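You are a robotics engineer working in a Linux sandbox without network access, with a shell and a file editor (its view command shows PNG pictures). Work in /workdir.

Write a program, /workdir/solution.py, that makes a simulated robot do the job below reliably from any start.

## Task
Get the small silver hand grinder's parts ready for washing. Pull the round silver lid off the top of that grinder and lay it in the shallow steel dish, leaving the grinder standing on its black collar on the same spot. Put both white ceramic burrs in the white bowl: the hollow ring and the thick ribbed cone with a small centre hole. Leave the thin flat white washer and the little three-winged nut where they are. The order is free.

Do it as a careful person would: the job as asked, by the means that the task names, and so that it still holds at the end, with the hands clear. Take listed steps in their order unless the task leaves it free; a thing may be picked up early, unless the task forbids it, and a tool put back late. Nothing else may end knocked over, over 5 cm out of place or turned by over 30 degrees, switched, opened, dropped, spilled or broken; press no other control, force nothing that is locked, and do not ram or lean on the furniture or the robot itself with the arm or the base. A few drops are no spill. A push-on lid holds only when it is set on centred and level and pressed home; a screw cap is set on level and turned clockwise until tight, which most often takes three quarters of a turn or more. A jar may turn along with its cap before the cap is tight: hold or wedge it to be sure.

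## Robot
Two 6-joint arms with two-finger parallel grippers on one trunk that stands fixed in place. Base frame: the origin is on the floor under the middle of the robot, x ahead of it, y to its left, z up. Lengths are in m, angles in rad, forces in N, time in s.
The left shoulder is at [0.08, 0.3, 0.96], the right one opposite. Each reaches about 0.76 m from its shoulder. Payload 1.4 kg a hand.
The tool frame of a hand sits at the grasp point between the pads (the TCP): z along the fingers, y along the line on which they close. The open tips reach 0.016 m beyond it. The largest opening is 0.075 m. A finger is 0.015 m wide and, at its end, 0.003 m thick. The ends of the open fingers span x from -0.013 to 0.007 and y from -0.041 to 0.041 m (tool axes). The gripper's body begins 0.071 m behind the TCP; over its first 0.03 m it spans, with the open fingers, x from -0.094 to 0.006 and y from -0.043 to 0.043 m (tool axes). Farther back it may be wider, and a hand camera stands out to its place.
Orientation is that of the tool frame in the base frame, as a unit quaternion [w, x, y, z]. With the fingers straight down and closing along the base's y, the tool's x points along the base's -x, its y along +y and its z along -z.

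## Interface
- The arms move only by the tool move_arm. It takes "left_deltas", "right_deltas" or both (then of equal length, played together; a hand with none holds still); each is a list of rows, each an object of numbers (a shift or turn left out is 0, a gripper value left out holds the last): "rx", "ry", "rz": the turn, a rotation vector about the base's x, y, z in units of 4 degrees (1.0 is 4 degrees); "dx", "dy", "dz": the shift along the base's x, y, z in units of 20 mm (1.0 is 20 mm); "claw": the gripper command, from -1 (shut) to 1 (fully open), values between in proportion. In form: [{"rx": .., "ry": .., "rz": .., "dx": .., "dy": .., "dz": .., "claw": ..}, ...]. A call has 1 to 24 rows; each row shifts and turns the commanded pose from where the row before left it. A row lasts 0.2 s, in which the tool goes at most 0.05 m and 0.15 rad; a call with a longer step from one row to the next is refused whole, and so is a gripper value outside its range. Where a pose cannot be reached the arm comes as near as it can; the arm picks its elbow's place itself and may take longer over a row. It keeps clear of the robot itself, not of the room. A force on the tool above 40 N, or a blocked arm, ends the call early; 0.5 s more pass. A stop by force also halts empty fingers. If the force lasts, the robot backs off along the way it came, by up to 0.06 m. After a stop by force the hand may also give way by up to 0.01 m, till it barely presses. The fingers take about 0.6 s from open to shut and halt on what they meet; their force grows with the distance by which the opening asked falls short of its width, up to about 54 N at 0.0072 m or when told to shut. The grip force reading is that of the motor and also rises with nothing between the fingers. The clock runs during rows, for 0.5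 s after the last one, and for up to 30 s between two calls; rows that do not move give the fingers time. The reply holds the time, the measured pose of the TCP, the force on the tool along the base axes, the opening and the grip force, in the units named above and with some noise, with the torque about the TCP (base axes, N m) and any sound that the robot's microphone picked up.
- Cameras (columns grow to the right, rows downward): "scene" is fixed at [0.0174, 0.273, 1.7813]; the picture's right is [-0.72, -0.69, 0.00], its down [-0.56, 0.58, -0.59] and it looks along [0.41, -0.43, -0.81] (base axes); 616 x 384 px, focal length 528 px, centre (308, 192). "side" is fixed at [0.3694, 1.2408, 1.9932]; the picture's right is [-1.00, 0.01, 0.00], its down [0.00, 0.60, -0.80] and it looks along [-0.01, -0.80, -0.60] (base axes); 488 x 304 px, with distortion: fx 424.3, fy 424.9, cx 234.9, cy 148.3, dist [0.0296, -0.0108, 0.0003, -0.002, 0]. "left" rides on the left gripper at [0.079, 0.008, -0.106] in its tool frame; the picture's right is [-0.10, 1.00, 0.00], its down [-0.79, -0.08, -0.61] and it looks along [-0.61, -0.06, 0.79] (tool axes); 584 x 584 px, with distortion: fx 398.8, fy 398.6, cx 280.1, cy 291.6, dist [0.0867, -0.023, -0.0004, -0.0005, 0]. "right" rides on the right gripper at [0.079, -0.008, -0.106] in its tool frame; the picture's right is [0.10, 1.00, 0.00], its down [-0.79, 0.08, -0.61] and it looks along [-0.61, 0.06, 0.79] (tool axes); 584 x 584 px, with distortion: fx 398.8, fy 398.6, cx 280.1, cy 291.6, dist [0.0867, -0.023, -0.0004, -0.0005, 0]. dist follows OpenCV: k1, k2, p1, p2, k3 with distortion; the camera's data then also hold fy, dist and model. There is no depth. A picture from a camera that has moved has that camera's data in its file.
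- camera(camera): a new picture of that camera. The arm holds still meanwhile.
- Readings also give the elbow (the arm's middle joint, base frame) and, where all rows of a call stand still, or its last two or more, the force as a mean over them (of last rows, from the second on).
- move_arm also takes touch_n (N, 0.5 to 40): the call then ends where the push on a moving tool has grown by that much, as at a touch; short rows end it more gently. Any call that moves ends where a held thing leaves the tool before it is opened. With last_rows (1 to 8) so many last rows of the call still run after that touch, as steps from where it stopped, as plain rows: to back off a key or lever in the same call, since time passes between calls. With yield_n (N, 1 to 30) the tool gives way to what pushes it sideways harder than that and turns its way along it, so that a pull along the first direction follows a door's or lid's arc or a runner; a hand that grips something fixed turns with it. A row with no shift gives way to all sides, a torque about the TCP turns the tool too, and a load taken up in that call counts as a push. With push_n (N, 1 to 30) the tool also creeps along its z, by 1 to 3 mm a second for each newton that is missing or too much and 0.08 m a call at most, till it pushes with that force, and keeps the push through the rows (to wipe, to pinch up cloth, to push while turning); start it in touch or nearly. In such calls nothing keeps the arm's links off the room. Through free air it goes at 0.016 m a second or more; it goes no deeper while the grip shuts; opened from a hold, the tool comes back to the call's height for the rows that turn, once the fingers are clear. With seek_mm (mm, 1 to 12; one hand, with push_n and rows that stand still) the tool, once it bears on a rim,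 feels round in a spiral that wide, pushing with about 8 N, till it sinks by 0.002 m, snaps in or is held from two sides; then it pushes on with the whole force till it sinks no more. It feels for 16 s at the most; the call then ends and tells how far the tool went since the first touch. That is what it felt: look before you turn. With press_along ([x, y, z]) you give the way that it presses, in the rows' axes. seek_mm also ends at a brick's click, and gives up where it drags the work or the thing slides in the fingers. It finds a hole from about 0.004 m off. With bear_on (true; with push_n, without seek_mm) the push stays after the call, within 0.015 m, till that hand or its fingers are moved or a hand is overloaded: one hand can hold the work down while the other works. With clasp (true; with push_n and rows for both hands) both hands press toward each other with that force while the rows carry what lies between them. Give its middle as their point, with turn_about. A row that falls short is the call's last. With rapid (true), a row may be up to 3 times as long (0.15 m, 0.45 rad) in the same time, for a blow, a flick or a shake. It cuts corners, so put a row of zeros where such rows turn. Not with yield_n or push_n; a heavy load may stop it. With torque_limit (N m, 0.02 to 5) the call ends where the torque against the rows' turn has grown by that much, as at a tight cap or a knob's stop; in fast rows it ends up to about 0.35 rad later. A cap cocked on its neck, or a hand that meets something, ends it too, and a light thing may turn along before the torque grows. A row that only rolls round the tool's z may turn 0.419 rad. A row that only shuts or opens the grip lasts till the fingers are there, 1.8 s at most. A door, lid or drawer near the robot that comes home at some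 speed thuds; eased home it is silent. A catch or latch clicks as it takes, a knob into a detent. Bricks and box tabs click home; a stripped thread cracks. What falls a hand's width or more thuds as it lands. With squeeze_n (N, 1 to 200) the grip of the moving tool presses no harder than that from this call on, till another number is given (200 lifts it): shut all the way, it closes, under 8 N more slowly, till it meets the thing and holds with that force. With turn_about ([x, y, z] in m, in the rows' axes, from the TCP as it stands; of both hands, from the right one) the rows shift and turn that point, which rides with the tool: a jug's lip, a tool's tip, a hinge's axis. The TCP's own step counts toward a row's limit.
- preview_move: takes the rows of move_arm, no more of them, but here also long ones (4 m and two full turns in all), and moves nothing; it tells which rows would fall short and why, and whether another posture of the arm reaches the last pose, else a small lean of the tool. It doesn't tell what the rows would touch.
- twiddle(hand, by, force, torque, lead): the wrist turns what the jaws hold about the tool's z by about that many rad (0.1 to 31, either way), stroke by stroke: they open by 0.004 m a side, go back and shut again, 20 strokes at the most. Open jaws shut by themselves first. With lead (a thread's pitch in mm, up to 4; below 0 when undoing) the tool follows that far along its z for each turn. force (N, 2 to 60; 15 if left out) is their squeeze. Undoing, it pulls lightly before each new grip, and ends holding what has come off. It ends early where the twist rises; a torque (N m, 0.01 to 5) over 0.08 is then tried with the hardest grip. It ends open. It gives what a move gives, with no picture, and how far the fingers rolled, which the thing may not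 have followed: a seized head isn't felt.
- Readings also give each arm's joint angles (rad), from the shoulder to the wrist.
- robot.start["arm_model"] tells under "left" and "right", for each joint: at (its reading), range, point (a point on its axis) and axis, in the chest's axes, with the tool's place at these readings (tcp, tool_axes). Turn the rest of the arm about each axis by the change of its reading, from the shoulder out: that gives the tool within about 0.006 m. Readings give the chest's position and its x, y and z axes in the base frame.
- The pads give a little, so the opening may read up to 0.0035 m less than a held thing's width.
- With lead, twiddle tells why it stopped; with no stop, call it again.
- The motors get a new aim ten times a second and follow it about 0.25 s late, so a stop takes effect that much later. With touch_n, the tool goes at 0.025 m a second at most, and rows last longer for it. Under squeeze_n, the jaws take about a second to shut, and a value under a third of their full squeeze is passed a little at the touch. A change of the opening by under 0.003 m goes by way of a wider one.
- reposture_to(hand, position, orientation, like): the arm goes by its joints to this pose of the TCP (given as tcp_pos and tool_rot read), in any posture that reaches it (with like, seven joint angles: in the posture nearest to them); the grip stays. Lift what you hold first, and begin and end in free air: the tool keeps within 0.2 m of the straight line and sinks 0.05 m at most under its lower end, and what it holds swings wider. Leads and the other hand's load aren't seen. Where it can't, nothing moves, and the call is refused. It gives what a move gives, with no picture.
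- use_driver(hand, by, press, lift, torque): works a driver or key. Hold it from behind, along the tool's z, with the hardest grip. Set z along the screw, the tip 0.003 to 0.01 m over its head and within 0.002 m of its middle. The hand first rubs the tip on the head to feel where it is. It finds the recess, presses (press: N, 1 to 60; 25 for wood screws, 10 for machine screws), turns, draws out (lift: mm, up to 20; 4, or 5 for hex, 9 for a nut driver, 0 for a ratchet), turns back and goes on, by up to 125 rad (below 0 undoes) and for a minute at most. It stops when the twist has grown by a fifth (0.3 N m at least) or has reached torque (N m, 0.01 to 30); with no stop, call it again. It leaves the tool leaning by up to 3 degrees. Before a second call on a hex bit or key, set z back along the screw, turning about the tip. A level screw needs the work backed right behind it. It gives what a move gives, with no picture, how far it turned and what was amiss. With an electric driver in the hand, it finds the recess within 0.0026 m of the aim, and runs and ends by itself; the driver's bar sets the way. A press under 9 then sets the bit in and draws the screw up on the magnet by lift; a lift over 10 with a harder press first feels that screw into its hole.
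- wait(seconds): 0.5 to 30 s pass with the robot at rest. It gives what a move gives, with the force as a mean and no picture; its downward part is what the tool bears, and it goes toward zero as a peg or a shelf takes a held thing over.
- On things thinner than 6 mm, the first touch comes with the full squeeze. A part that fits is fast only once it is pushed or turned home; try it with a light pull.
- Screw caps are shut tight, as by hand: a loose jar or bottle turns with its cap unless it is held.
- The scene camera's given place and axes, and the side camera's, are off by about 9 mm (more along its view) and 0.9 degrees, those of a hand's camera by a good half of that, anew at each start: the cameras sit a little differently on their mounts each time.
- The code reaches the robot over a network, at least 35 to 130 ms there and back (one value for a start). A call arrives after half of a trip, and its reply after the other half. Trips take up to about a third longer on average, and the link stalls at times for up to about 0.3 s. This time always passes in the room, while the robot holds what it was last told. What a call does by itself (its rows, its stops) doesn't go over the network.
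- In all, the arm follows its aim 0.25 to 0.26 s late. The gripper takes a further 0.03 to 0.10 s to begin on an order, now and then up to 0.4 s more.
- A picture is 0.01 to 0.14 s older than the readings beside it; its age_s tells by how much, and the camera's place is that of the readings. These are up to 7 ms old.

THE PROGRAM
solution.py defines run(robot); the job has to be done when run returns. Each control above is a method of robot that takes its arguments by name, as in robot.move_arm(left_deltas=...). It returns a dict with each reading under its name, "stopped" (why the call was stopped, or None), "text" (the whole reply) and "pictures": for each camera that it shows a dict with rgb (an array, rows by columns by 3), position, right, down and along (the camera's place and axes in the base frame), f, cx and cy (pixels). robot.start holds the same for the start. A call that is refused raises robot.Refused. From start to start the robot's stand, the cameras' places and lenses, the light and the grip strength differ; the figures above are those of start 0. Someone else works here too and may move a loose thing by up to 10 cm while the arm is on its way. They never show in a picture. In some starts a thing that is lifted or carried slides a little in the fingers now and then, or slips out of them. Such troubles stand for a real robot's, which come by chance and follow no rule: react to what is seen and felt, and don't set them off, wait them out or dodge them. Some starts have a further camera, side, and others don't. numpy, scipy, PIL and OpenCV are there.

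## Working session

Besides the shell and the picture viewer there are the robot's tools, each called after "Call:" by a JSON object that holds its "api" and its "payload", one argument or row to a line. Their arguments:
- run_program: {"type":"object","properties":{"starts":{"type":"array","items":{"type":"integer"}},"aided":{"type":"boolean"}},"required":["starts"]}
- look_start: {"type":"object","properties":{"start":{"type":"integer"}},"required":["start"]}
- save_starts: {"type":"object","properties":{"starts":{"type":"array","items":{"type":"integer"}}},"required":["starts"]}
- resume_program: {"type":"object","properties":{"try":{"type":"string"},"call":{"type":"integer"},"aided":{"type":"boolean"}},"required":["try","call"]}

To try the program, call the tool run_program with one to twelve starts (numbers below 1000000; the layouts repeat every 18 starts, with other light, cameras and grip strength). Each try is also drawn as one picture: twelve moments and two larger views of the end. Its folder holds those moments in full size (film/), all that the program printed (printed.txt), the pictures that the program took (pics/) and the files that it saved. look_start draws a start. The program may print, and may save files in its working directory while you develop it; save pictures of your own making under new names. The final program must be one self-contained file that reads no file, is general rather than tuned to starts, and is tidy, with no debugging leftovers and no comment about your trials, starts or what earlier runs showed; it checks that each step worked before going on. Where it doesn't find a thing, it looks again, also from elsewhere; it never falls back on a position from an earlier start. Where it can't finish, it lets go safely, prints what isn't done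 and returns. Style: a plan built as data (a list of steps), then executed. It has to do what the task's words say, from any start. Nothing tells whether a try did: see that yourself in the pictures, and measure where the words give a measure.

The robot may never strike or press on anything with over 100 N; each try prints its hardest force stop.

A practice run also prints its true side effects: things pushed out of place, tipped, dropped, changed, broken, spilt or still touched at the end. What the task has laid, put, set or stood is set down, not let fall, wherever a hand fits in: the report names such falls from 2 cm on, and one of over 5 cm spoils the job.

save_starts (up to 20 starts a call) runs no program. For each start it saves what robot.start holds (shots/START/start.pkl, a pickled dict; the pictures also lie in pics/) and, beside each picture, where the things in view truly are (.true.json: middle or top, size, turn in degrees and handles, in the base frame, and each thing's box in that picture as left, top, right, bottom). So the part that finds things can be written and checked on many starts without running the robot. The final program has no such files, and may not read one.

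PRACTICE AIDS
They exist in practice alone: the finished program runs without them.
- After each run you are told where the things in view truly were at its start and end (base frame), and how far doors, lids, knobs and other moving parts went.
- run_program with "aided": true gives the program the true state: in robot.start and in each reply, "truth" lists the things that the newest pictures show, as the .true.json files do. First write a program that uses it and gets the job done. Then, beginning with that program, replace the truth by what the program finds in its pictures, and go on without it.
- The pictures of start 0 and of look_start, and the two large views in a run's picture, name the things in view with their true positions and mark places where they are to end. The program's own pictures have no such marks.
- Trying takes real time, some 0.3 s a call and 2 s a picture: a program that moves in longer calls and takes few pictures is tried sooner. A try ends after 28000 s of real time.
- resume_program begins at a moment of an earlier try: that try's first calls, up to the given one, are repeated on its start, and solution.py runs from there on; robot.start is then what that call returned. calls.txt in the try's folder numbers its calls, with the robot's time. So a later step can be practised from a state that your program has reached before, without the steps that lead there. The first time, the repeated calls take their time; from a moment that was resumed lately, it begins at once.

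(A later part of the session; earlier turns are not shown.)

```bash
cd /workdir; ls; ls dev runs; wc -l dev/*.py; cat dev/p1_vision.py
```

```text
dev
pics
runs
shots
solution.py
start0
dev:
a1.py
a2.py
a3.py
a4.py
a5.py
a6.py
base.py
build.py
data.py
fingerfit.py
fits.pkl
g1.py
g2.py
gfits.pkl
kin.py
logger.py
m0.png
m1.png
m2.png
montage.py
mounts.pkl
objfit.py
p1_vision.py
p2_world.py
p3_arm.py
poses.pkl
refit.py
sheet.py
t1.py
t1.txt
t2.py
t3.py
t4.py
tri.py
vis0.py
x1.py
x2.py
x3.py
x4.py
z.png

runs:
002_start9
003_start0
003_start1
003_start10
003_start11
003_start13
003_start2
003_start3
003_start4
003_start5
003_start6
003_start7
003_start8
004_start0
004_start1
005_start0
005_start1
005_start2
006_start2
006_start4
007_start4
   16 dev/a1.py
   25 dev/a2.py
   24 dev/a3.py
   41 dev/a4.py
   32 dev/a5.py
   22 dev/a6.py
   34 dev/base.py
   13 dev/build.py
   26 dev/data.py
   50 dev/fingerfit.py
   66 dev/g1.py
   14 dev/g2.py
   44 dev/kin.py
   30 dev/logger.py
   20 dev/montage.py
  104 dev/objfit.py
  267 dev/p1_vision.py
  161 dev/p2_world.py
  127 dev/p3_arm.py
   68 dev/refit.py
   19 dev/sheet.py
   20 dev/t1.py
   19 dev/t2.py
   27 dev/t3.py
   17 dev/t4.py
   15 dev/tri.py
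   42 dev/vis0.py
   41 dev/x1.py
   45 dev/x2.py
   38 dev/x3.py
   18 dev/x4.py
 1485 total
import cv2
import numpy as np
from scipy.ndimage import map_coordinates
from scipy.spatial.transform import Rotation

MM = 1e-3
DEG = np.pi / 180
UP = np.array([0.0, 0.0, 1.0])
TABLE = 0.90            # nominal height; every picture measures the hand's own height above it
TABLE_MIDDLE, TABLE_REACH = np.array([0.56, 0.0]), np.array([0.28, 0.45])    # the part of the table that is searched
STRAY = 0.12            # how far a thing may have been moved unseen


def turn(vector):
    return cv2.Rodrigues(np.asarray(vector, float))[0]


def angle(matrix):
    return Rotation.from_matrix(matrix).as_rotvec()


def unit(vectors):
    return vectors / (np.linalg.norm(vectors, axis=-1, keepdims=True) + 1e-12)


def cross(a, b):
    return np.stack([a[..., i] * b[..., j] - a[..., j] * b[..., i] for i, j in ((1, 2), (2, 0), (0, 1))], -1)


def robust_fit(residuals, x, mean, sigma, rounds):
    """Gauss-Newton with Cauchy weights and a Gaussian prior; residuals() takes a batch of parameter rows.
    Gives the fit and the information that the data hold about it."""
    for _ in range(rounds):
        batch = residuals(x + 1e-6 * np.eye(len(x) + 1, len(x), -1))
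        r, slopes = batch[0], (batch[1:] - batch[0]) / 1e-6
        weighted = slopes / (1 + r * r)
        info = weighted @ slopes.T
        x = x - np.linalg.solve(info + np.diag(sigma ** -2.0), weighted @ r + (x - mean) / sigma ** 2)
    return x, info


class Shape:
    """A round thing. All is given as (radius, height) in mm: its side profile, the circles that show from above,
    those that show on its side, a spot that is pale and a spot that is clearly darker than that one."""

    def __init__(self, profile, tops, bands, pale, dark=None, rough=0.0):
        self.profile = np.array(profile) * MM
        self.radius, self.height = self.profile.max(0)
        self.spots = np.array([pale, dark] if dark else [pale]) * MM
        r, z = self.profile.T

        def slope(height):
            return (np.interp(height + MM, z, r) - np.interp(height - MM, z, r)) / (2 * MM)

        parts = []
        for radius, height in np.reshape(tops, (-1, 2)) * MM:
            on_wall = radius > np.interp(height, z, r) - 1.5 * MM
            ways = np.linspace(0, 2 * np.pi, 28 if radius > 0.008 else 8, endpoint=False)
            parts.append([(radius, height, 0, way, 0, 1, on_wall, 0) for way in ways])
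        for radius, height in np.reshape(bands, (-1, 2)) * MM:
            parts.append([(radius, height, slope(height), way, 0, 0, 1, rough * MM) for way in np.linspace(-1.15, 1.15, 10)])
        heights = np.linspace(0.25, 0.85, int(np.clip(5 * self.height / self.radius, 4, 14))) * self.height
        for side in (-1, 1):
            parts.append([(np.interp(h, z, r), h, slope(h), 0, side, 0, 1, rough * MM) for h in heights])
        self.samples = np.vstack(parts).astype(np.float32).T
        self.part = np.repeat(np.eye(len(parts), dtype=np.float32), [len(part) for part in parts], 0)

    @staticmethod
    def frame(foot, axis):
        """The camera's height over the foot, its distance from the axis, and the level ways to and across it."""
        rise = -(foot * axis).sum(-1, keepdims=True)
        level = -foot - rise * axis
        away = np.linalg.norm(level, axis=-1, keepdims=True) + 1e-6
        return rise, away, level / away, cross(axis, level / away)

    def outline(self, foot, axis):
        """Edge points, their tangents and whether they show, for things at foot (camera axes)."""
        r, z, slope, way, side, on_top, on_wall, _ = self.samples
        rise, away, ahead, across = self.frame(foot, axis)
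        ahead, across, axis = ahead[..., None, :], across[..., None, :], axis[..., None, :]
        limit = (r + slope * (rise - z)) / away
        cos = np.where(side != 0, np.clip(limit, -1, 1), np.cos(way))
        sin = np.where(side != 0, side * np.sqrt(1 - cos * cos), np.sin(way))
        radial = cos[..., None] * ahead + sin[..., None] * across
        points = foot[..., None, :] + r[:, None] * radial + z[:, None] * axis
        tangents = np.where(side[:, None] != 0, axis + slope[:, None] * radial,
                            cos[..., None] * across - sin[..., None] * ahead)
        from_above = (on_top > 0) & (rise - z > np.where(on_wall > 0, 0, 0.2) * away)
        shows = np.where(side != 0, np.abs(limit) < 0.95, from_above | ((on_wall > 0) & (cos > limit + 0.05)))
        return points, tangents, shows

    def solid(self, foot, axis):
        """Points all over the thing's side."""
        ahead, across = self.frame(foot, axis)[2:]
        ways = np.linspace(0, 2 * np.pi, 24, endpoint=False)[:, None]
        return np.vstack([foot + r * (np.cos(ways) * ahead + np.sin(ways) * across) + z * axis for r, z in self.profile])

    def merit(self, hits, shows, in_sight):
        """Geometric mean over the outline's parts, so that every part has to be there."""
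        count = shows @ self.part
        hidden = 0.25 * (shows & ~in_sight)
        found = (hits * (shows & in_sight) + 0.35 * hidden) @ self.part / (((shows & in_sight) + hidden) @ self.part + 1e-6)
        weight = np.sqrt(count)
        return np.exp((weight * np.log(found + 0.2)).sum(-1) / (weight.sum(-1) + 1e-6)) - 0.2


SHAPES = {
    'bowl': Shape([(22, 0), (30, 7), (36, 14.6), (39.5, 21.6), (43.3, 35.7), (46, 49.7), (48.1, 58.3)],
                  [(48.1, 58.1)], [], (0, 57)),
    'grinder': Shape([(17, 0), (23.3, 20), (23.3, 106.3)], [(23.2, 106), (5.4, 105.8)],
                     [(23.3, 23), (23.3, 98.7)], (14, 106.3), (21, 15), 0.3),
    'dish': Shape([(37, 0), (50, 22.4)], [(50, 22.3)], [(37.5, 1.5)], (0, 20)),
    'cup': Shape([(23.3, 0), (23.3, 52)], [(23.3, 52)], [(23, 0.6)], (0, 52)),
    'ring': Shape([(19, 0), (19, 14.5)], [(19, 14.4), (14.6, 14.6)], [(18.9, -0.3)], (16.8, 14.5), (0, 14.5)),
    'cone': Shape([(8, 0), (10.5, 7.5), (14, 14.5), (14, 16)], [(14.1, 15.5), (3, 14.9)], [], (8, 15.5), (10, 7), 1.0),
    'washer': Shape([(11.5, 0), (11.5, 3)], [(11.5, 2.7), (3.1, 2.8)], [(11.3, 0)], (8, 3)),
}


class View:
    """One picture: its lens, its edges and the part that the fingers hide."""

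    def __init__(self, picture):
        self.rgb = picture['rgb']
        self.focal = np.array([picture['f'], picture.get('fy', picture['f'])], np.float32)
        self.centre = np.array([picture['cx'], picture['cy']], np.float32) - 0.5
        self.dist = [float(k) for k in picture.get('dist', (0, 0, 0, 0, 0))]
        self.place = np.array(picture['position'], float)
        self.axes = Rotation.from_matrix(np.c_[picture['right'], picture['down'], picture['along']]).as_matrix()
        image = cv2.GaussianBlur(self.rgb.astype(np.float32), (0, 0), 0.8)
        self.light = image.mean(2)
        warmth = image[..., 0] - image[..., 2]
        self.pale = ((warmth < 0.5 * self.light + 5) & (self.light > 30)).astype(np.uint8)
        level = (cv2.GaussianBlur(self.light, (0, 0), 5) + 25)[..., None]
        gx, gy = (cv2.Sobel(np.dstack([self.light, warmth]), -1, *d, scale=1 / 8) / level for d in ((1, 0), (0, 1)))
        self.tensor = np.stack([(gx * gx).sum(2), (gx * gy).sum(2), (gy * gy).sum(2)])
        self.free = np.pad(np.ones(np.subtract(self.light.shape, 6), np.uint8), 3)
        self.spreads = {}

    def pixels(self, points):
        k1, k2, p1, p2 = self.dist[:4]
        depth = np.maximum(points[..., 2], 0.005)
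        x, y = points[..., 0] / depth, points[..., 1] / depth
        r2 = np.minimum(x * x + y * y, 2)
        gain = 1 + k1 * r2 + k2 * r2 * r2 + 2 * (p1 * y + p2 * x)
        return np.stack([x * gain + p2 * r2, y * gain + p1 * r2], -1) * self.focal + self.centre

    def index(self, uv):
        rows, columns = self.free.shape
        return (np.clip(uv[..., 1] + 0.5, 0, rows - 1).astype(np.intp),
                np.clip(uv[..., 0] + 0.5, 0, columns - 1).astype(np.intp))

    def hide(self, points, margin=3):
        hull = cv2.convexHull(np.clip(self.pixels(points), -9999, 9999).astype(np.int32))
        cv2.fillConvexPoly(self.free, hull, 0)
        cv2.polylines(self.free, [hull], True, 0, 2 * margin)

    @staticmethod
    def contrast(tensor, nx, ny):
        """How much stronger the picture changes along a normal than across it."""
        along = tensor[0] * nx * nx + 2 * tensor[1] * nx * ny + tensor[2] * ny * ny
        return np.sqrt(np.maximum(along, 0)) - np.sqrt(np.maximum(tensor[0] + tensor[2] - along, 0))

    def rough_edges(self, points, tangents, slack):
        """Edge strength, 0 to 1, within slack pixels of each model edge, and whether that place is in sight."""
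        if 0 not in self.spreads:
            self.spreads[0] = [(np.clip(self.contrast(self.tensor, float(np.cos(a)), float(np.sin(a))) / 0.04, 0, 1)
                                * 255).astype(np.uint8) for a in np.arange(8) * np.pi / 8]
        if -slack not in self.spreads:
            disc = cv2.getStructuringElement(cv2.MORPH_ELLIPSE, (2 * slack + 1,) * 2)
            self.spreads[-slack] = np.stack([cv2.blur(cv2.dilate(m, disc), (slack | 1,) * 2) for m in self.spreads[0]])
        normals = cross(points, tangents)
        way = np.rint(np.arctan2(normals[..., 1], normals[..., 0]) * (8 / np.pi)).astype(np.intp) % 8
        at = self.index(self.pixels(points))
        return self.spreads[-slack][(way, *at)] / np.float32(255), self.free[at] > 0

    def snap(self, points, tangents, reach):
        """The nearest clear edge along each model edge's normal: its pixel, the normal and its clearness."""
        uv, normals = self.pixels(points), unit(cross(points, tangents)[:, :2])
        steps = np.arange(-np.max(reach), np.max(reach) + 0.01, 0.5)
        line = uv[:, None] + steps[:, None] * normals[:, None]
        tensor = [map_coordinates(t, (line[..., 1], line[..., 0]), order=1) for t in self.tensor]
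        edge = self.contrast(tensor, normals[:, :1], normals[:, 1:])
        peak = (edge[:, 1:-1] >= edge[:, :-2]) & (edge[:, 1:-1] > edge[:, 2:])
        merit = peak * np.minimum(edge[:, 1:-1], 0.12) * np.exp(-(steps[1:-1] / np.reshape(reach, (-1, 1))) ** 2)
        best, each = merit.argmax(1) + 1, np.arange(len(uv))
        before, top, after = (edge[each, best + k] for k in (-1, 0, 1))
        found = merit.max(1) > 0.004
        offset = found * (steps[best] + 0.25 * (before - after) / np.minimum(before - 2 * top + after, -1e-9))
        return uv + offset[:, None] * normals, normals, found * np.clip(top / 0.03, 0, 1)


class Sighting:
    """A shape fitted to a view: where its foot is and how its axis points, in the camera's axes."""

    def __init__(self, view, shape, foot, up):
        self.view, self.shape, self.up = view, shape, up
        self.tilts = np.linalg.svd(up[None])[2][1:]
        x = np.r_[foot + up * shape.height / 2, 0, 0]
        mean, sigma = x.copy(), np.array([0.03, 0.03, 0.03, 4 * DEG, 4 * DEG])
        scale = view.focal[0] / np.linalg.norm(x[:3])
        self.size, rough = scale * shape.radius, scale * shape.samples[-1]

        def misses(x):
            return ((view.pixels(shape.outline(*self.pose(x))[0]) - uv) * normals).sum(-1)

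        for reach in 2 + self.size * np.array([0.16, 0.08, 0.03, 0.01]):
            points, tangents, self.shows = shape.outline(*self.pose(x))
            self.at = view.index(view.pixels(points))
            uv, normals, clear = view.snap(points, tangents, reach + rough)
            weight = self.in_sight() * clear / (0.3 * reach + rough)
            x, info = robust_fit(lambda x: misses(x) * weight, x, mean, sigma, 2)
        self.x, (self.foot, self.axis) = x, self.pose(x)
        distance = np.linalg.norm(x[:3])
        sight = np.r_[x[:3], 0, 0] * (0.008 + 0.4 / self.size)
        self.cov = (3 * np.linalg.inv(info + np.diag((4 * sigma) ** -2.0)) + np.outer(sight, sight)
                    + np.diag(np.array([0.003 * distance] * 3 + [DEG] * 2) ** 2))
        self.hits = clear * np.exp(-(misses(x) / (0.8 + 0.012 * self.size + 1.5 * rough)) ** 2)
        spots = self.foot + shape.spots @ [shape.frame(self.foot, self.axis)[2], self.axis]
        self.spots = view.index(view.pixels(spots))

    def pose(self, x):
        axis = unit(self.up + x[..., 3:] @ self.tilts)
        return x[..., :3] - axis * self.shape.height / 2, axis

    def miss(self, foot, axis):
        return np.r_[foot + axis * self.shape.height / 2, self.tilts @ axis / (self.up @ axis)] - self.x

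    def in_sight(self):
        return self.shows & (self.view.free[self.at] > 0)

    def score(self):
        """0 to 1: how well the edges and the shading that are still in sight bear the fit out."""
        view, in_sight = self.view, self.in_sight()
        free, light = view.free[self.spots], view.light[self.spots]
        unshaded = len(light) > 1 and free.all() and light[1] > 0.8 * light[0]
        share = min(in_sight.sum() / (0.55 * self.shows.sum() + 1), 1)
        return share * self.shape.merit(self.hits, self.shows, in_sight) * (0.6 if unshaded else 1)


def search(view, shape, up, allowed, count):
    """The best fits of a shape among the places (feet, camera axes) that allowed() accepts."""
    size = max(shape.radius, shape.height / 3.5)
    maybe = np.pad(view.pale | (1 - view.free), 60, constant_values=1)
    feet, scores = [], []
    for distance in np.geomspace(0.08, 1.0, 34):
        stride = max(int(view.focal[0] * size / distance / 5 + 0.5), 2)
        spots = np.argwhere(cv2.dilate(maybe, np.ones((stride,) * 2))[::stride, ::stride])[:, ::-1] * stride - 60
        spots = distance * unit(np.c_[(spots - view.centre) / view.focal, np.ones(len(spots))])
        tried = spots - shape.spots[0, 0] * shape.frame(spots, up)[2] - shape.spots[0, 1] * up
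        tried = tried[allowed(tried)].astype(np.float32)
        for part in np.array_split(tried, len(tried) // 1000 + 1) if len(tried) else ():
            points, tangents, shows = shape.outline(part, up.astype(np.float32))
            edge, free = view.rough_edges(points, tangents, int(2 ** np.clip(np.rint(np.log2(0.6 * stride)), 0, 4)))
            feet.append(part)
            scores.append(shape.merit(edge, shows, free))
    if not feet:
        return []
    feet, scores = np.vstack(feet).astype(float), np.concatenate(scores)
    ways, distances = unit(feet), np.linalg.norm(feet, axis=1)
    fits = []
    while len(fits) < count and scores.max() > 0.36:
        best = scores.argmax()
        fits.append(Sighting(view, shape, feet[best], up))
        scores[(np.linalg.norm(ways - ways[best], axis=1) * distances < 0.3 * size)
               & (np.abs(np.log(distances / distances[best])) < 0.12)] = 0
    return sorted(fits, key=lambda fit: -fit.score())
```

```bash
cd /workdir; cat dev/p2_world.py; cat dev/p3_arm.py
```

```text
from p1_vision import *  #DEV


# One finger in the tool frame, with y counted outward from its pad: the corners of its hull and the edges that show.
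FINGER = np.array([(7, 0, 16), (-7, 0, 12), (-45, 0, -32), (-60, 0, -64), (7, 0, -64),
                   (7, 3, 16), (7, 8, -14), (7, 22, -47), (7, 26, -64)]) * MM
FINGER_EDGES = (((5.2, 0.6, 15.4), (-7, -0.1, 10.8), 4), ((-7, -0.1, 10.8), (-41.4, 1.9, -27.2), 14),
                ((6.9, 2.5, 16), (7.2, 7.6, -14), 8), ((7.2, 7.6, -14), (7.3, 21.3, -46.7), 10))
WIDEST = 0.075
GRIPPER = np.array([(x, y, z) for x in (-94, 7) for y in (-45, 45) for z in (-66, -90)]) * MM


def both_fingers(points, opening):
    return [(points + [0, opening / 2, 0]) * [1, side, 1] for side in (1, -1)]


class Eye:
    """A camera and how it sits on what carries it: a hand, or for a fixed camera the camera itself."""

    def __init__(self, name, picture, carrier=None):
        view = View(picture)
        place, axes = carrier or (view.place, view.axes)
        self.name, self.on_hand = name, carrier is not None
        self.told = self.mount = axes.T @ (view.place - place), axes.T @ view.axes

    def reading(self, view):
        axes = view.axes @ self.told[1].T
        return view.place - axes @ self.told[0], axes

    def pose(self, view, error):
        """Where the camera truly is, given the error (a shift and a turn) of its carrier's reading."""
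        place, axes = self.reading(view)
        axes = turn(error[3:]) @ axes
        return place + error[:3] + axes @ self.mount[0], axes @ self.mount[1]

    def from_tool(self, points):
        return (points - self.mount[0]) @ self.mount[1]

    def calibrate(self, views, openings):
        """Finds the true mount from the outline of the fingers. Gives the share of that outline that fits."""
        ends = [(np.array(a) * MM, np.array(b) * MM, np.linspace(0.15, 0.85, n)) for a, b, n in FINGER_EDGES]
        samples = [np.vstack([a + np.outer(u + lead, b - a) for a, b, u in ends]) for lead in (0, 0.1)]
        models = [[np.vstack(both_fingers(s, opening)) for s in samples] for opening in openings]

        def seen(points, x):
            return (points - self.told[0] - x[..., None, :3]) @ self.told[1] @ Rotation.from_rotvec(x[..., 3:]).as_matrix()

        def edges(x):
            return [(seen(a, x), seen(b, x) - seen(a, x)) for a, b in models]

        def misses(x):
            return np.concatenate([((view.pixels(seen(points, x)) - uv) * normals).sum(-1) for view, (points, _), (uv, normals, _)
                                   in zip(views, models, snapped)], -1)

        steps = np.arange(-15, 16, 1.5) * MM
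        grid = np.stack(np.meshgrid(steps, steps, steps, 0, 0, 0), -1).reshape(-1, 6)
        x = grid[sum(view.rough_edges(*edge, 2)[0].mean(1) for view, edge in zip(views, edges(grid))).argmax()]
        for reach in (8, 6, 4, 3, 2, 2):
            snapped = [view.snap(*edge, reach) for view, edge in zip(views, edges(x))]
            clear = np.concatenate([snap[2] for snap in snapped])
            x = robust_fit(lambda x: misses(x) * clear / (0.2 * reach), x, 0, np.repeat([0.005, 0.008], 3), 2)[0]
        self.mount = self.told[0] + x[:3], self.told[1] @ turn(x[3:])
        return np.mean((clear > 0.3) & (np.abs(misses(x)) < 1))


class World:
    """A Kalman filter over the errors of the cameras' readings and the places of the things (of their feet)."""

    def __init__(self, eyes):
        sizes = [(eye.name, 6) for eye in eyes] + [(name, 3) for name in SHAPES]
        ends = np.cumsum([size for _, size in sizes])
        self.slots = {name: np.arange(end - size, end) for (name, size), end in zip(sizes, ends)}
        self.x, self.cov = np.zeros(ends[-1]), np.zeros((ends[-1],) * 2)
        self.known = set()
        for eye in eyes:
            self.loosen(eye.name, np.diag(np.repeat([0.008, 3 * DEG] if eye.on_hand else [0.009, 0.8 * DEG], 3)))
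        for name in SHAPES:
            self.put(name, (0.55, 0, TABLE), (0.3, 0.3, MM))

    def __getitem__(self, name):
        return self.x[self.slots[name]]

    def loosen(self, name, ways):
        self.cov[np.ix_(*[self.slots[name]] * 2)] += ways.T @ ways

    def put(self, name, place, sigma):
        slot = self.slots[name]
        self.x[slot], self.cov[slot], self.cov[:, slot] = place, 0, 0
        self.loosen(name, np.diag(sigma))

    def gate(self, eye, view, name, stray):
        """A test of whether feet (camera axes) are places that the thing may have, if it strayed that far."""
        slot = np.r_[self.slots[eye.name], self.slots[name]]
        place, axes = eye.pose(view, self[eye.name])
        pivot, cov = eye.reading(view)[0], self.cov[np.ix_(slot, slot)]

        def allowed(feet):
            feet = place + feet @ axes.T
            keep = (np.abs(feet[:, 2] - self[name][2]) < 0.09) & (np.abs(feet[:, :2] - TABLE_MIDDLE) < TABLE_REACH).all(1)
            slopes = np.zeros((keep.sum(), 3, 9))
            slopes[..., :3], slopes[..., 6:] = np.eye(3), -np.eye(3)
            slopes[..., 3:6] = cross((feet[keep] - pivot)[:, None], np.eye(3)).transpose(0, 2, 1) * -1
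            sigma = np.sqrt(((slopes @ cov) * slopes).sum(-1))
            slack = 2.5 * sigma + 0.045 * np.linalg.norm(feet[keep] - place, axis=1, keepdims=True) + [stray, stray, 0]
            keep[keep] = (np.abs(feet[keep] - self[name]) < slack).all(1)
            return keep
        return allowed

    def merge(self, eye, name, sighting, stray):
        """The state with a sighting taken in, and how surprising that is (chi squared)."""
        slot = np.r_[self.slots[eye.name], self.slots[name]]
        cov = self.cov.copy()
        cov[slot[6:8], slot[6:8]] += (stray / 2) ** 2

        def miss(z):
            place, axes = eye.pose(sighting.view, z[:6])
            return sighting.miss((z[6:] - place) @ axes, axes[2])

        x = self.x
        for _ in range(3):
            slopes = np.zeros((5, len(x)))
            slopes[:, slot] = np.array([miss(x[slot] + step) - miss(x[slot]) for step in 1e-6 * np.eye(9)]).T / 1e-6
            gap = slopes @ (x - self.x) - miss(x[slot])
            weight = np.linalg.inv(slopes @ cov @ slopes.T + sighting.cov)
            gain = cov @ slopes.T @ weight
            x = self.x + gain @ gap
        cov = cov - gain @ slopes @ cov
        return x, (cov + cov.T) / 2, gap @ weight @ gap

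    def study(self, eye, view, wanted=(), skip=()):
        """Takes in a picture. Known things are looked for where they were; wanted ones also farther off.
        Gives the sightings by name."""
        place, axes = eye.pose(view, self[eye.name])
        up, options, seen = axes[2], [], {}
        for name, shape in SHAPES.items():
            if name in skip:
                continue
            fits = []
            if name in self.known:
                foot = (self[name] - place) @ axes
                fits = [Sighting(view, shape, foot, up)] if view.free[view.index(view.pixels(foot + up * shape.height))] else []
                fits += search(view, shape, up, self.gate(eye, view, name, 0), 3)
                options += [(name, fit, 0) for fit in fits]
            if name in wanted and not any(fit.score() > 0.65 for fit in fits):
                fits = search(view, shape, up, self.gate(eye, view, name, STRAY), 5)
                options += [(name, fit, STRAY) for fit in fits]
        while options:
            states = [self.merge(eye, *option) for option in options]
            merits = [fit.score() - 0.012 * state[2] - (0.17 if stray else 0)
                      for (_, fit, stray), state in zip(options, states)]
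            best = int(np.argmax(merits))
            if merits[best] < 0.3:
                break
            name, fit, _ = options[best]
            fit.note = (fit.score(), states[best][2], options[best][2])  #DEV
            self.x, self.cov, _ = states[best]
            self.known.add(name)
            seen[name] = fit
            view.hide(fit.shape.solid(fit.foot, fit.axis))
            options = [option for option in options if option[0] != name]
        return seen
from p2_world import *  #DEV


def grip_axes(yaw, pitch):
    """Tool axes with the pads closing level and the fingers leaning forward from straight down by pitch."""
    return turn([0, 0, yaw]) @ turn([0, -pitch, 0]) @ np.diag([-1.0, 1, -1])


class Linkage:
    """The kinematics of one arm."""

    def __init__(self, model, chest, chest_axes):
        used = [low < high for low, high in model['range']]
        self.used, self.rest, self.range = used, np.array(model['at'])[used], np.array(model['range'])[used]
        self.points, self.ways = chest + np.array(model['point'])[used] @ chest_axes, unit(np.array(model['axis'])[used] @ chest_axes)
        self.place = chest + np.array(model['tcp']) @ chest_axes
        self.axes = Rotation.from_matrix((np.array(model['tool_axes']) @ chest_axes).T).as_matrix()

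    def forward(self, joints):
        """The tool's place and axes, and how they change with each joint."""
        axes, shift, points, ways = np.eye(3), np.zeros(3), [], []
        for point, way, change in zip(self.points, self.ways, joints - self.rest):
            points.append(axes @ point + shift)
            ways.append(axes @ way)
            axes = axes @ turn(way * change)
            shift = points[-1] - axes @ point
        place, ways = axes @ self.place + shift, np.array(ways)
        return place, axes @ self.axes, np.vstack([cross(ways, place - points).T, ways.T])

    def inverse(self, place, axes, joints, margin=0.0):
        """Joint angles for a pose, keeping a margin to their limits, and by how much they miss it."""
        weight = np.repeat([1, 0.2], 3)
        for _ in range(30):
            here, facing, slopes = self.forward(joints)
            miss, slopes = np.r_[place - here, cv2.Rodrigues(axes @ facing.T)[0][:, 0]] * weight, slopes * weight[:, None]
            step = np.linalg.solve(slopes.T @ slopes + 1e-4 * np.eye(len(joints)), slopes.T @ miss)
            before, joints = joints, np.clip(joints + step * min(1, 0.4 / (np.abs(step).max() + 1e-9)), *(self.range + [margin, -margin]).T)
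            if np.abs(joints - before).max() < 1e-4:
                break
        return joints, np.linalg.norm(miss)


def blend(first, second, share):
    return first[0] + share * (second[0] - first[0]), turn(share * angle(second[1] @ first[1].T)) @ first[1]


def gap(first, second):
    """The distance between two poses, a turn counting as the way that it moves the wrist."""
    return max(np.linalg.norm(second[0] - first[0]), 0.15 * np.linalg.norm(angle(second[1] @ first[1].T)))


class Arm:
    """One arm. Its poses are true ones: the readings corrected by what the cameras have shown."""

    def __init__(self, robot, name):
        self.robot, self.name, start = robot, name, robot.start
        self.links = Linkage(start['arm_model'][name], np.array(start['chest position']), np.array(start['chest axes']))
        self.note(start)
        self.aim, self.error = self.read, np.zeros(6)
        self.eye = Eye(name, start['pictures'][name], self.read)
        self.lag = np.outer([-1, 1], [0.004, 0.007, 0.010, 0.005, 0.004, 0.004])    # by direction and joint

    def note(self, reply):
        w, x, y, z = reply[self.name + '_tool_rot']
        self.read = np.array(reply[self.name + '_tcp_pos']), Rotation.from_quat([x, y, z, w]).as_matrix()
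        self.joints = np.array(reply[self.name + '_joint angles'])[self.links.used]
        self.opening, self.stopped = reply[self.name + '_gripper_width'], reply['stopped']
        self.force = np.array(reply[self.name + '_wrist_force'])  #DEV

    @property
    def pose(self):
        return self.read[0] + self.error[:3], turn(self.error[3:]) @ self.read[1]

    def as_read(self, pose):
        return pose[0] - self.error[:3], turn(-self.error[3:]) @ pose[1]

    def outward(self, place):
        return unit((place - self.links.points[0]) * [1, 1, 0])

    def reaches(self, pose, spare=0.012):
        place, axes = self.as_read(pose)
        return self.links.inverse(place + spare * self.outward(place), axes, self.joints, 0.04)[1] < MM

    def send(self, rows, **options):
        for first in range(0, len(rows), 24):
            reply = self.robot.move_arm(**{self.name + '_deltas': rows[first:first + 24]}, **options)
            self.note(reply)
            if self.stopped or 'out of reach' in reply['text']:
                print('  HALT', self.name, self.stopped, [k for k in reply if 'reach' in k])  #DEV
                self.aim = self.read
                return False
        return True

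    def move(self, *poses, stride=0.03, **options):
        """Goes through poses in straight lines. Each joint is aimed past its goal by what friction holds it back."""
        way = [self.read] + [self.as_read(pose) for pose in poses]
        now, aimed, goal = (self.links.inverse(*pose, self.joints)[0] for pose in (self.read, self.aim, way[-1]))
        last = goal - self.links.inverse(*blend(way[-1], way[-2], min(0.015 / (gap(*way[-2:]) + 1e-9), 1)), goal)[0]
        moves = np.abs(last) > 0.0015
        rising, each = np.where(moves, last > 0, goal > now).astype(int), np.arange(len(goal))
        aimed = np.where(moves | (np.abs(goal - now) > 0.0015), goal + self.lag[rising, each], aimed)
        rows = []
        for pose in way[1:-1] + [self.links.forward(aimed)[:2]]:
            shift, spin = pose[0] - self.aim[0], angle(pose[1] @ self.aim[1].T)
            count = int(max(np.linalg.norm(shift), 0.3 * np.linalg.norm(spin)) / stride) + 1
            step = np.r_[shift / 0.02, spin / (4 * DEG)] / count
            rows += [dict(zip(('dx', 'dy', 'dz', 'rx', 'ry', 'rz'), step.tolist()))] * count
            self.aim = pose
        if not self.send(rows, **options):
            return False
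        end = self.links.inverse(*self.read, self.joints)[0]
        sure = moves & (np.abs(end - now) > 0.004) & (np.abs(aimed - end) < 0.035)
        self.lag[rising, each] += 0.6 * sure * (aimed - end - self.lag[rising, each])
        return True

    def settle(self, pose, within=MM, stride=0.008):
        """Goes to a pose and corrects what the readings then still lack."""
        for _ in range(4):
            if gap(self.pose, pose) < within:
                break
            if not self.move(pose, stride=stride):
                return False
            print('    settle', np.round((self.pose[0] - pose[0]) * 1e3, 1), np.round(angle(self.pose[1] @ pose[1].T) / DEG, 1), self.force)  #DEV
        return gap(self.pose, pose) < 3 * within

    def claw(self, opening, **options):
        self.send([{'claw': float(np.clip(2 * opening / WIDEST - 1, -1, 1))}], **options)
```

```bash
cd /workdir; cat dev/x4.py; cat dev/x2.py; cat dev/g1.py; cat dev/logger.py; cat dev/build.py
```

```text
from p3_arm import *


def run(robot):
    L, R = arms = [Arm(robot, n) for n in ('left', 'right')]
    for a, s in zip(arms, (1, -1)):
        a.move((np.r_[a.pose[0][:2], 1.05], grip_axes(0, 10 * DEG)))
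    L.move((np.array([0.42, 0.13, 1.20]), grip_axes(-80 * DEG, 50 * DEG)))
    P = np.array([0.52, -0.16, 1.10])
    for pitch, roll, w in ((80, 0, 0.047), (80, 90, 0.047), (80, -90, 0.075), (45, 0, 0.047)):
        A = grip_axes(0, pitch * DEG) @ turn([0, 0, roll * DEG])
        print(R.reaches((P, A)))
        R.move((P, A)); R.claw(w); robot.camera(camera='left'); robot.camera(camera='scene')
    # self-collision previews
    R.move((np.array([0.45, -0.1, 1.1]), grip_axes(60 * DEG, 40 * DEG)))
    L.move((np.array([0.42, 0.0, 1.05]), grip_axes(-60 * DEG, 70 * DEG)))
    r = robot.preview_move(left_deltas=[dict(dx=0.15, dy=-0.5)] * 12)
    print(r['text'], list(r))
from p3_arm import *
DZ = {0: 0.5, 1: 0.5, 2: -2.5}


def run(robot):
    arms = {n: Arm(robot, n) for n in ('left', 'right')}
    W = World([a.eye for a in arms.values()])
    def look(a, wanted=(), tag=''):
        v = View(robot.camera(camera=a.name)['pictures'][a.name])
        for f in both_fingers(FINGER, a.opening) + [GRIPPER]: v.hide(a.eye.from_tool(f))
        W.loosen(a.name, np.diag([.002] * 3 + [0.5 * DEG] * 3))
        y = a.read[1][:, 1]; W.loosen(a.name, np.r_[cross(y, a.read[1] @ [0.044, 0, 0.24]), y][None] * 0.7 * DEG)
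        seen = W.study(a.eye, v, wanted)
        for b in arms.values(): b.error = W[b.name]
        print(len(LOG.log) - 1, tag, a.name[0], np.round(W[a.name] * np.repeat([1e3, 1 / DEG], 3), 1), ' '.join(f"{n[:4]} {f.note[0]:.2f}/{f.note[1]:.0f}{'*' if f.note[2] else ''}" for n, f in seen.items()))
    for a, s in zip(arms.values(), (1, -1)):
        a.move((np.r_[a.pose[0][:2], 1.05], grip_axes(0, 10 * DEG)), (np.array([0.36, 0.23 * s, 1.12]), grip_axes(-30 * s * DEG, 28 * DEG)))
        vs, ws = [], []
        for w in (0.038, 0.075):
            a.claw(w); vs.append(View(robot.camera(camera=a.name)['pictures'][a.name])); ws.append(a.opening)
        print('calib', a.eye.calibrate(vs, ws))
        look(a, SHAPES, 'survey')
    a, L = arms['right'], arms['left']
    d = a.outward(W['grinder']); yaw = np.arctan2(d[1], d[0])
    dz = DZ[int(os.getcwd().split('start')[-1]) % 3] * MM
    def grasp(pitch, up=0, back=0):
        R = grip_axes(yaw, pitch)
        return W['grinder'] + UP * (0.099 + dz + up) - R @ [0.007, 0, 0.016] - back * d, R
    for pitch in np.arange(20, 70, 2) * DEG:
        if a.reaches(grasp(pitch, 0.03)): break
    print('pitch', pitch / DEG, 'dz', dz)
    a.move(grasp(pitch, 0.05, 0.04)); look(a, ['grinder'], 'hover')
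    a.settle(grasp(pitch, 0.02, 0.01)); look(a, ['grinder'], 'near')
    a.settle(grasp(pitch)); look(a, ['grinder'], 'at')
    print('miss', (a.pose[0] - grasp(pitch)[0]) * 1e3)
    a.settle(grasp(pitch)); robot.camera(camera='left')
    a.claw(0, squeeze_n=25); print('shut', a.opening, LOG.log[-1][2]['right_gripper_force']); robot.camera(camera='right')
    p, R = a.pose
    for up in (4, 8, 12, 18, 30):
        a.move((p + UP * up * MM, R), stride=0.003)
        r = LOG.log[-1][2]
        T = {t['name']: t['centre'] for t in robot.camera(camera='right')['truth']}
        print(up, (a.pose[0] - p) * 1e3, a.force, a.opening, T.get('small grinder lid'), T.get('small coffee grinder'), [l for l in r['text'].split('\n') if ':' not in l or 'sound' in l])
    robot.camera(camera='left')
import os
import pickle,sys,time
from p3_arm import *
from scipy.spatial import cKDTree
st=pickle.load(open('/workdir/shots/1/start.pkl','rb'))
class R: start=st
arms={n:Arm(R,n) for n in('left','right')}
for a in arms.values(): a.joints=np.array([0,0.6,1.0,0.9,1.57,0])
def box(x,y,z,d=4):
    g=np.stack(np.meshgrid(*[np.linspace(a,b,int(abs(b-a)/d)+2) for a,b in(x,y,z)]),-1).reshape(-1,3)
    lo,hi=np.min([x,y,z],1),np.max([x,y,z],1)
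    return g[((g==lo)|(g==hi)).any(1)]
def hand(w,d=4):
    P=[]
    for z in np.arange(16,-67,-d):
        xb=np.interp(z,[-54,-32,12,16],[-88,-45,-7,6]);t=np.interp(z,[-66,-58,-48,-14,16],[10,23,23,8,3])
        r=box((xb,7),(0,t),(z,z),d);r=r[(r[:,0]==xb)|(r[:,0]==7)|(r[:,1]==0)|(r[:,1]==t)]
        P+=[(r+[0,w/2,0])*[1,s,1] for s in(1,-1)]
    P.append(box((-94,6),(-43,43),(-66,-88),d))
    for z in np.arange(-88,-200,-d*1.5):
        a=np.linspace(0,6.28,int(190/d));P.append(np.c_[-44+30*np.cos(a),30*np.sin(a),a*0+z])
    P.append(box((-125,-75),(-30,30),(-150,-210),d*1.5))
    P.append(box((-15,75),(-4,12),(-114,-122),d))
    P.append(box((-11,11),(-11,11),(-24,0),d)@turn([0,-37.5*DEG,0]).T+[79,0,-106])
    return np.vstack(P)*MM
def things_clear(pts,things):
    c=pts[:,2].min()-TABLE if 0 else 1
    on=pts[:,0]>things['edge']-0.01
    if on.any(): c=pts[on,2].min()-TABLE
    for n,p in things.items():
        if n=='edge':continue
        sh=SHAPES[n];r=np.linalg.norm(pts[:,:2]-p,axis=1);z=pts[:,2]-TABLE
        dr=r-np.interp(z,sh.profile[:,1],sh.profile[:,0]);dz=z-sh.height
        c=min(c,np.where((dr>0)&(dz>0),np.hypot(dr,dz),np.maximum(dr,dz)).min())
    return c
H=hand(55);Hc=hand(55,7)
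def options(arm,S,things,kind):
    out=[]
    for yaw in range(-100,101,10):
        for pitch in range(15,91,5):
            Q=grip_axes(yaw*DEG,pitch*DEG)
            zs=(0.035,0.05,0.065) if kind=='hold' else (0.101,)
            for z in zs:
                p=np.r_[S,TABLE+z]-Q@([1e-3,0,0.010] if kind=='hold' else [0.004,0,0.012])
                pts=p+H@Q.T;c=things_clear(pts,things)
                if kind=='hold':
                    r=np.linalg.norm(pts[:,:2]-S,axis=1);m=(pts[:,2]>TABLE+0.097)
                    c=min(c,r[m].min()-0.0235+0.003)
                if c<0.003: continue
                if arm.reaches((p+UP*(0 if kind=='hold' else 0.02),Q),0.008): out.append((yaw,pitch,z,c,p,Q))
    return out
tree=cKDTree(H)
def best(S,things,holder):
    puller='right' if holder=='left' else 'left'
    A=options(arms[holder],S,things,'hold');B=options(arms[puller],S,things,'pull');res=[]
    for a in A:
        pa=a[4]+Hc@a[5].T
        for b in B:
            if abs(a[0]-b[0])<70: continue
            d=min(tree.query((pa-b[4]-UP*u)@b[5],distance_upper_bound=0.025)[0].min() for u in(0,0.02))
            res.append((round(min(d,a[3],b[3])*1e3,1),round(min(d,.025)*1e3,1),a[:3],b[:2]))
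    res.sort(reverse=True);return len(A),len(B),res[:3]
if __name__=='__main__':
  for ox in [float(x) for x in sys.argv[1:]]:
    things={'bowl':np.array([0.53+ox,0.03]),'dish':np.array([0.56+ox,-0.19]),'cup':np.array([0.515+ox,-0.296]),'edge':0.43+ox}
    for holder in('left','right'):
        t=time.time();print(ox,holder,best(np.array([0.63+ox,-0.07]),things,holder),round(time.time()-t),flush=True)


import pickle, time, traceback
np.set_printoptions(precision=4, suppress=True, linewidth=220)


class Logged:
    def __init__(self, robot):
        self.robot, self.start, self.Refused, self.log = robot, robot.start, robot.Refused, [('start', {}, robot.start)]

    def __getattr__(self, name):
        def call(**kw):
            reply = getattr(self.robot, name)(**kw)
            self.log.append((name, kw, reply))
            return reply
        return call


_run = run


def run(robot):
    global LOG
    robot = LOG = Logged(robot)
    try:
        _run(robot)
    except Exception:
        print(traceback.format_exc())
    finally:
        pickle.dump(robot.log, open('log.pkl', 'wb'))
import sys,re
final='--final' in sys.argv
parts=[a for a in sys.argv[1:] if not a.startswith('--')]
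out=[]
for p in parts:
    for line in open('/workdir/dev/'+p+'.py').read().split('\n'):
        if re.match(r'from p\d_\w+ import',line): continue
        if final and line.rstrip().endswith('#DEV'): continue
        out.append(line)
s=re.sub(r'\n{4,}','\n\n\n','\n'.join(out)).rstrip()+'\n'
open('/workdir/solution.py','w').write(s)
compile(s,'solution.py','exec')
print(len(s.split('\n')),'lines')
```

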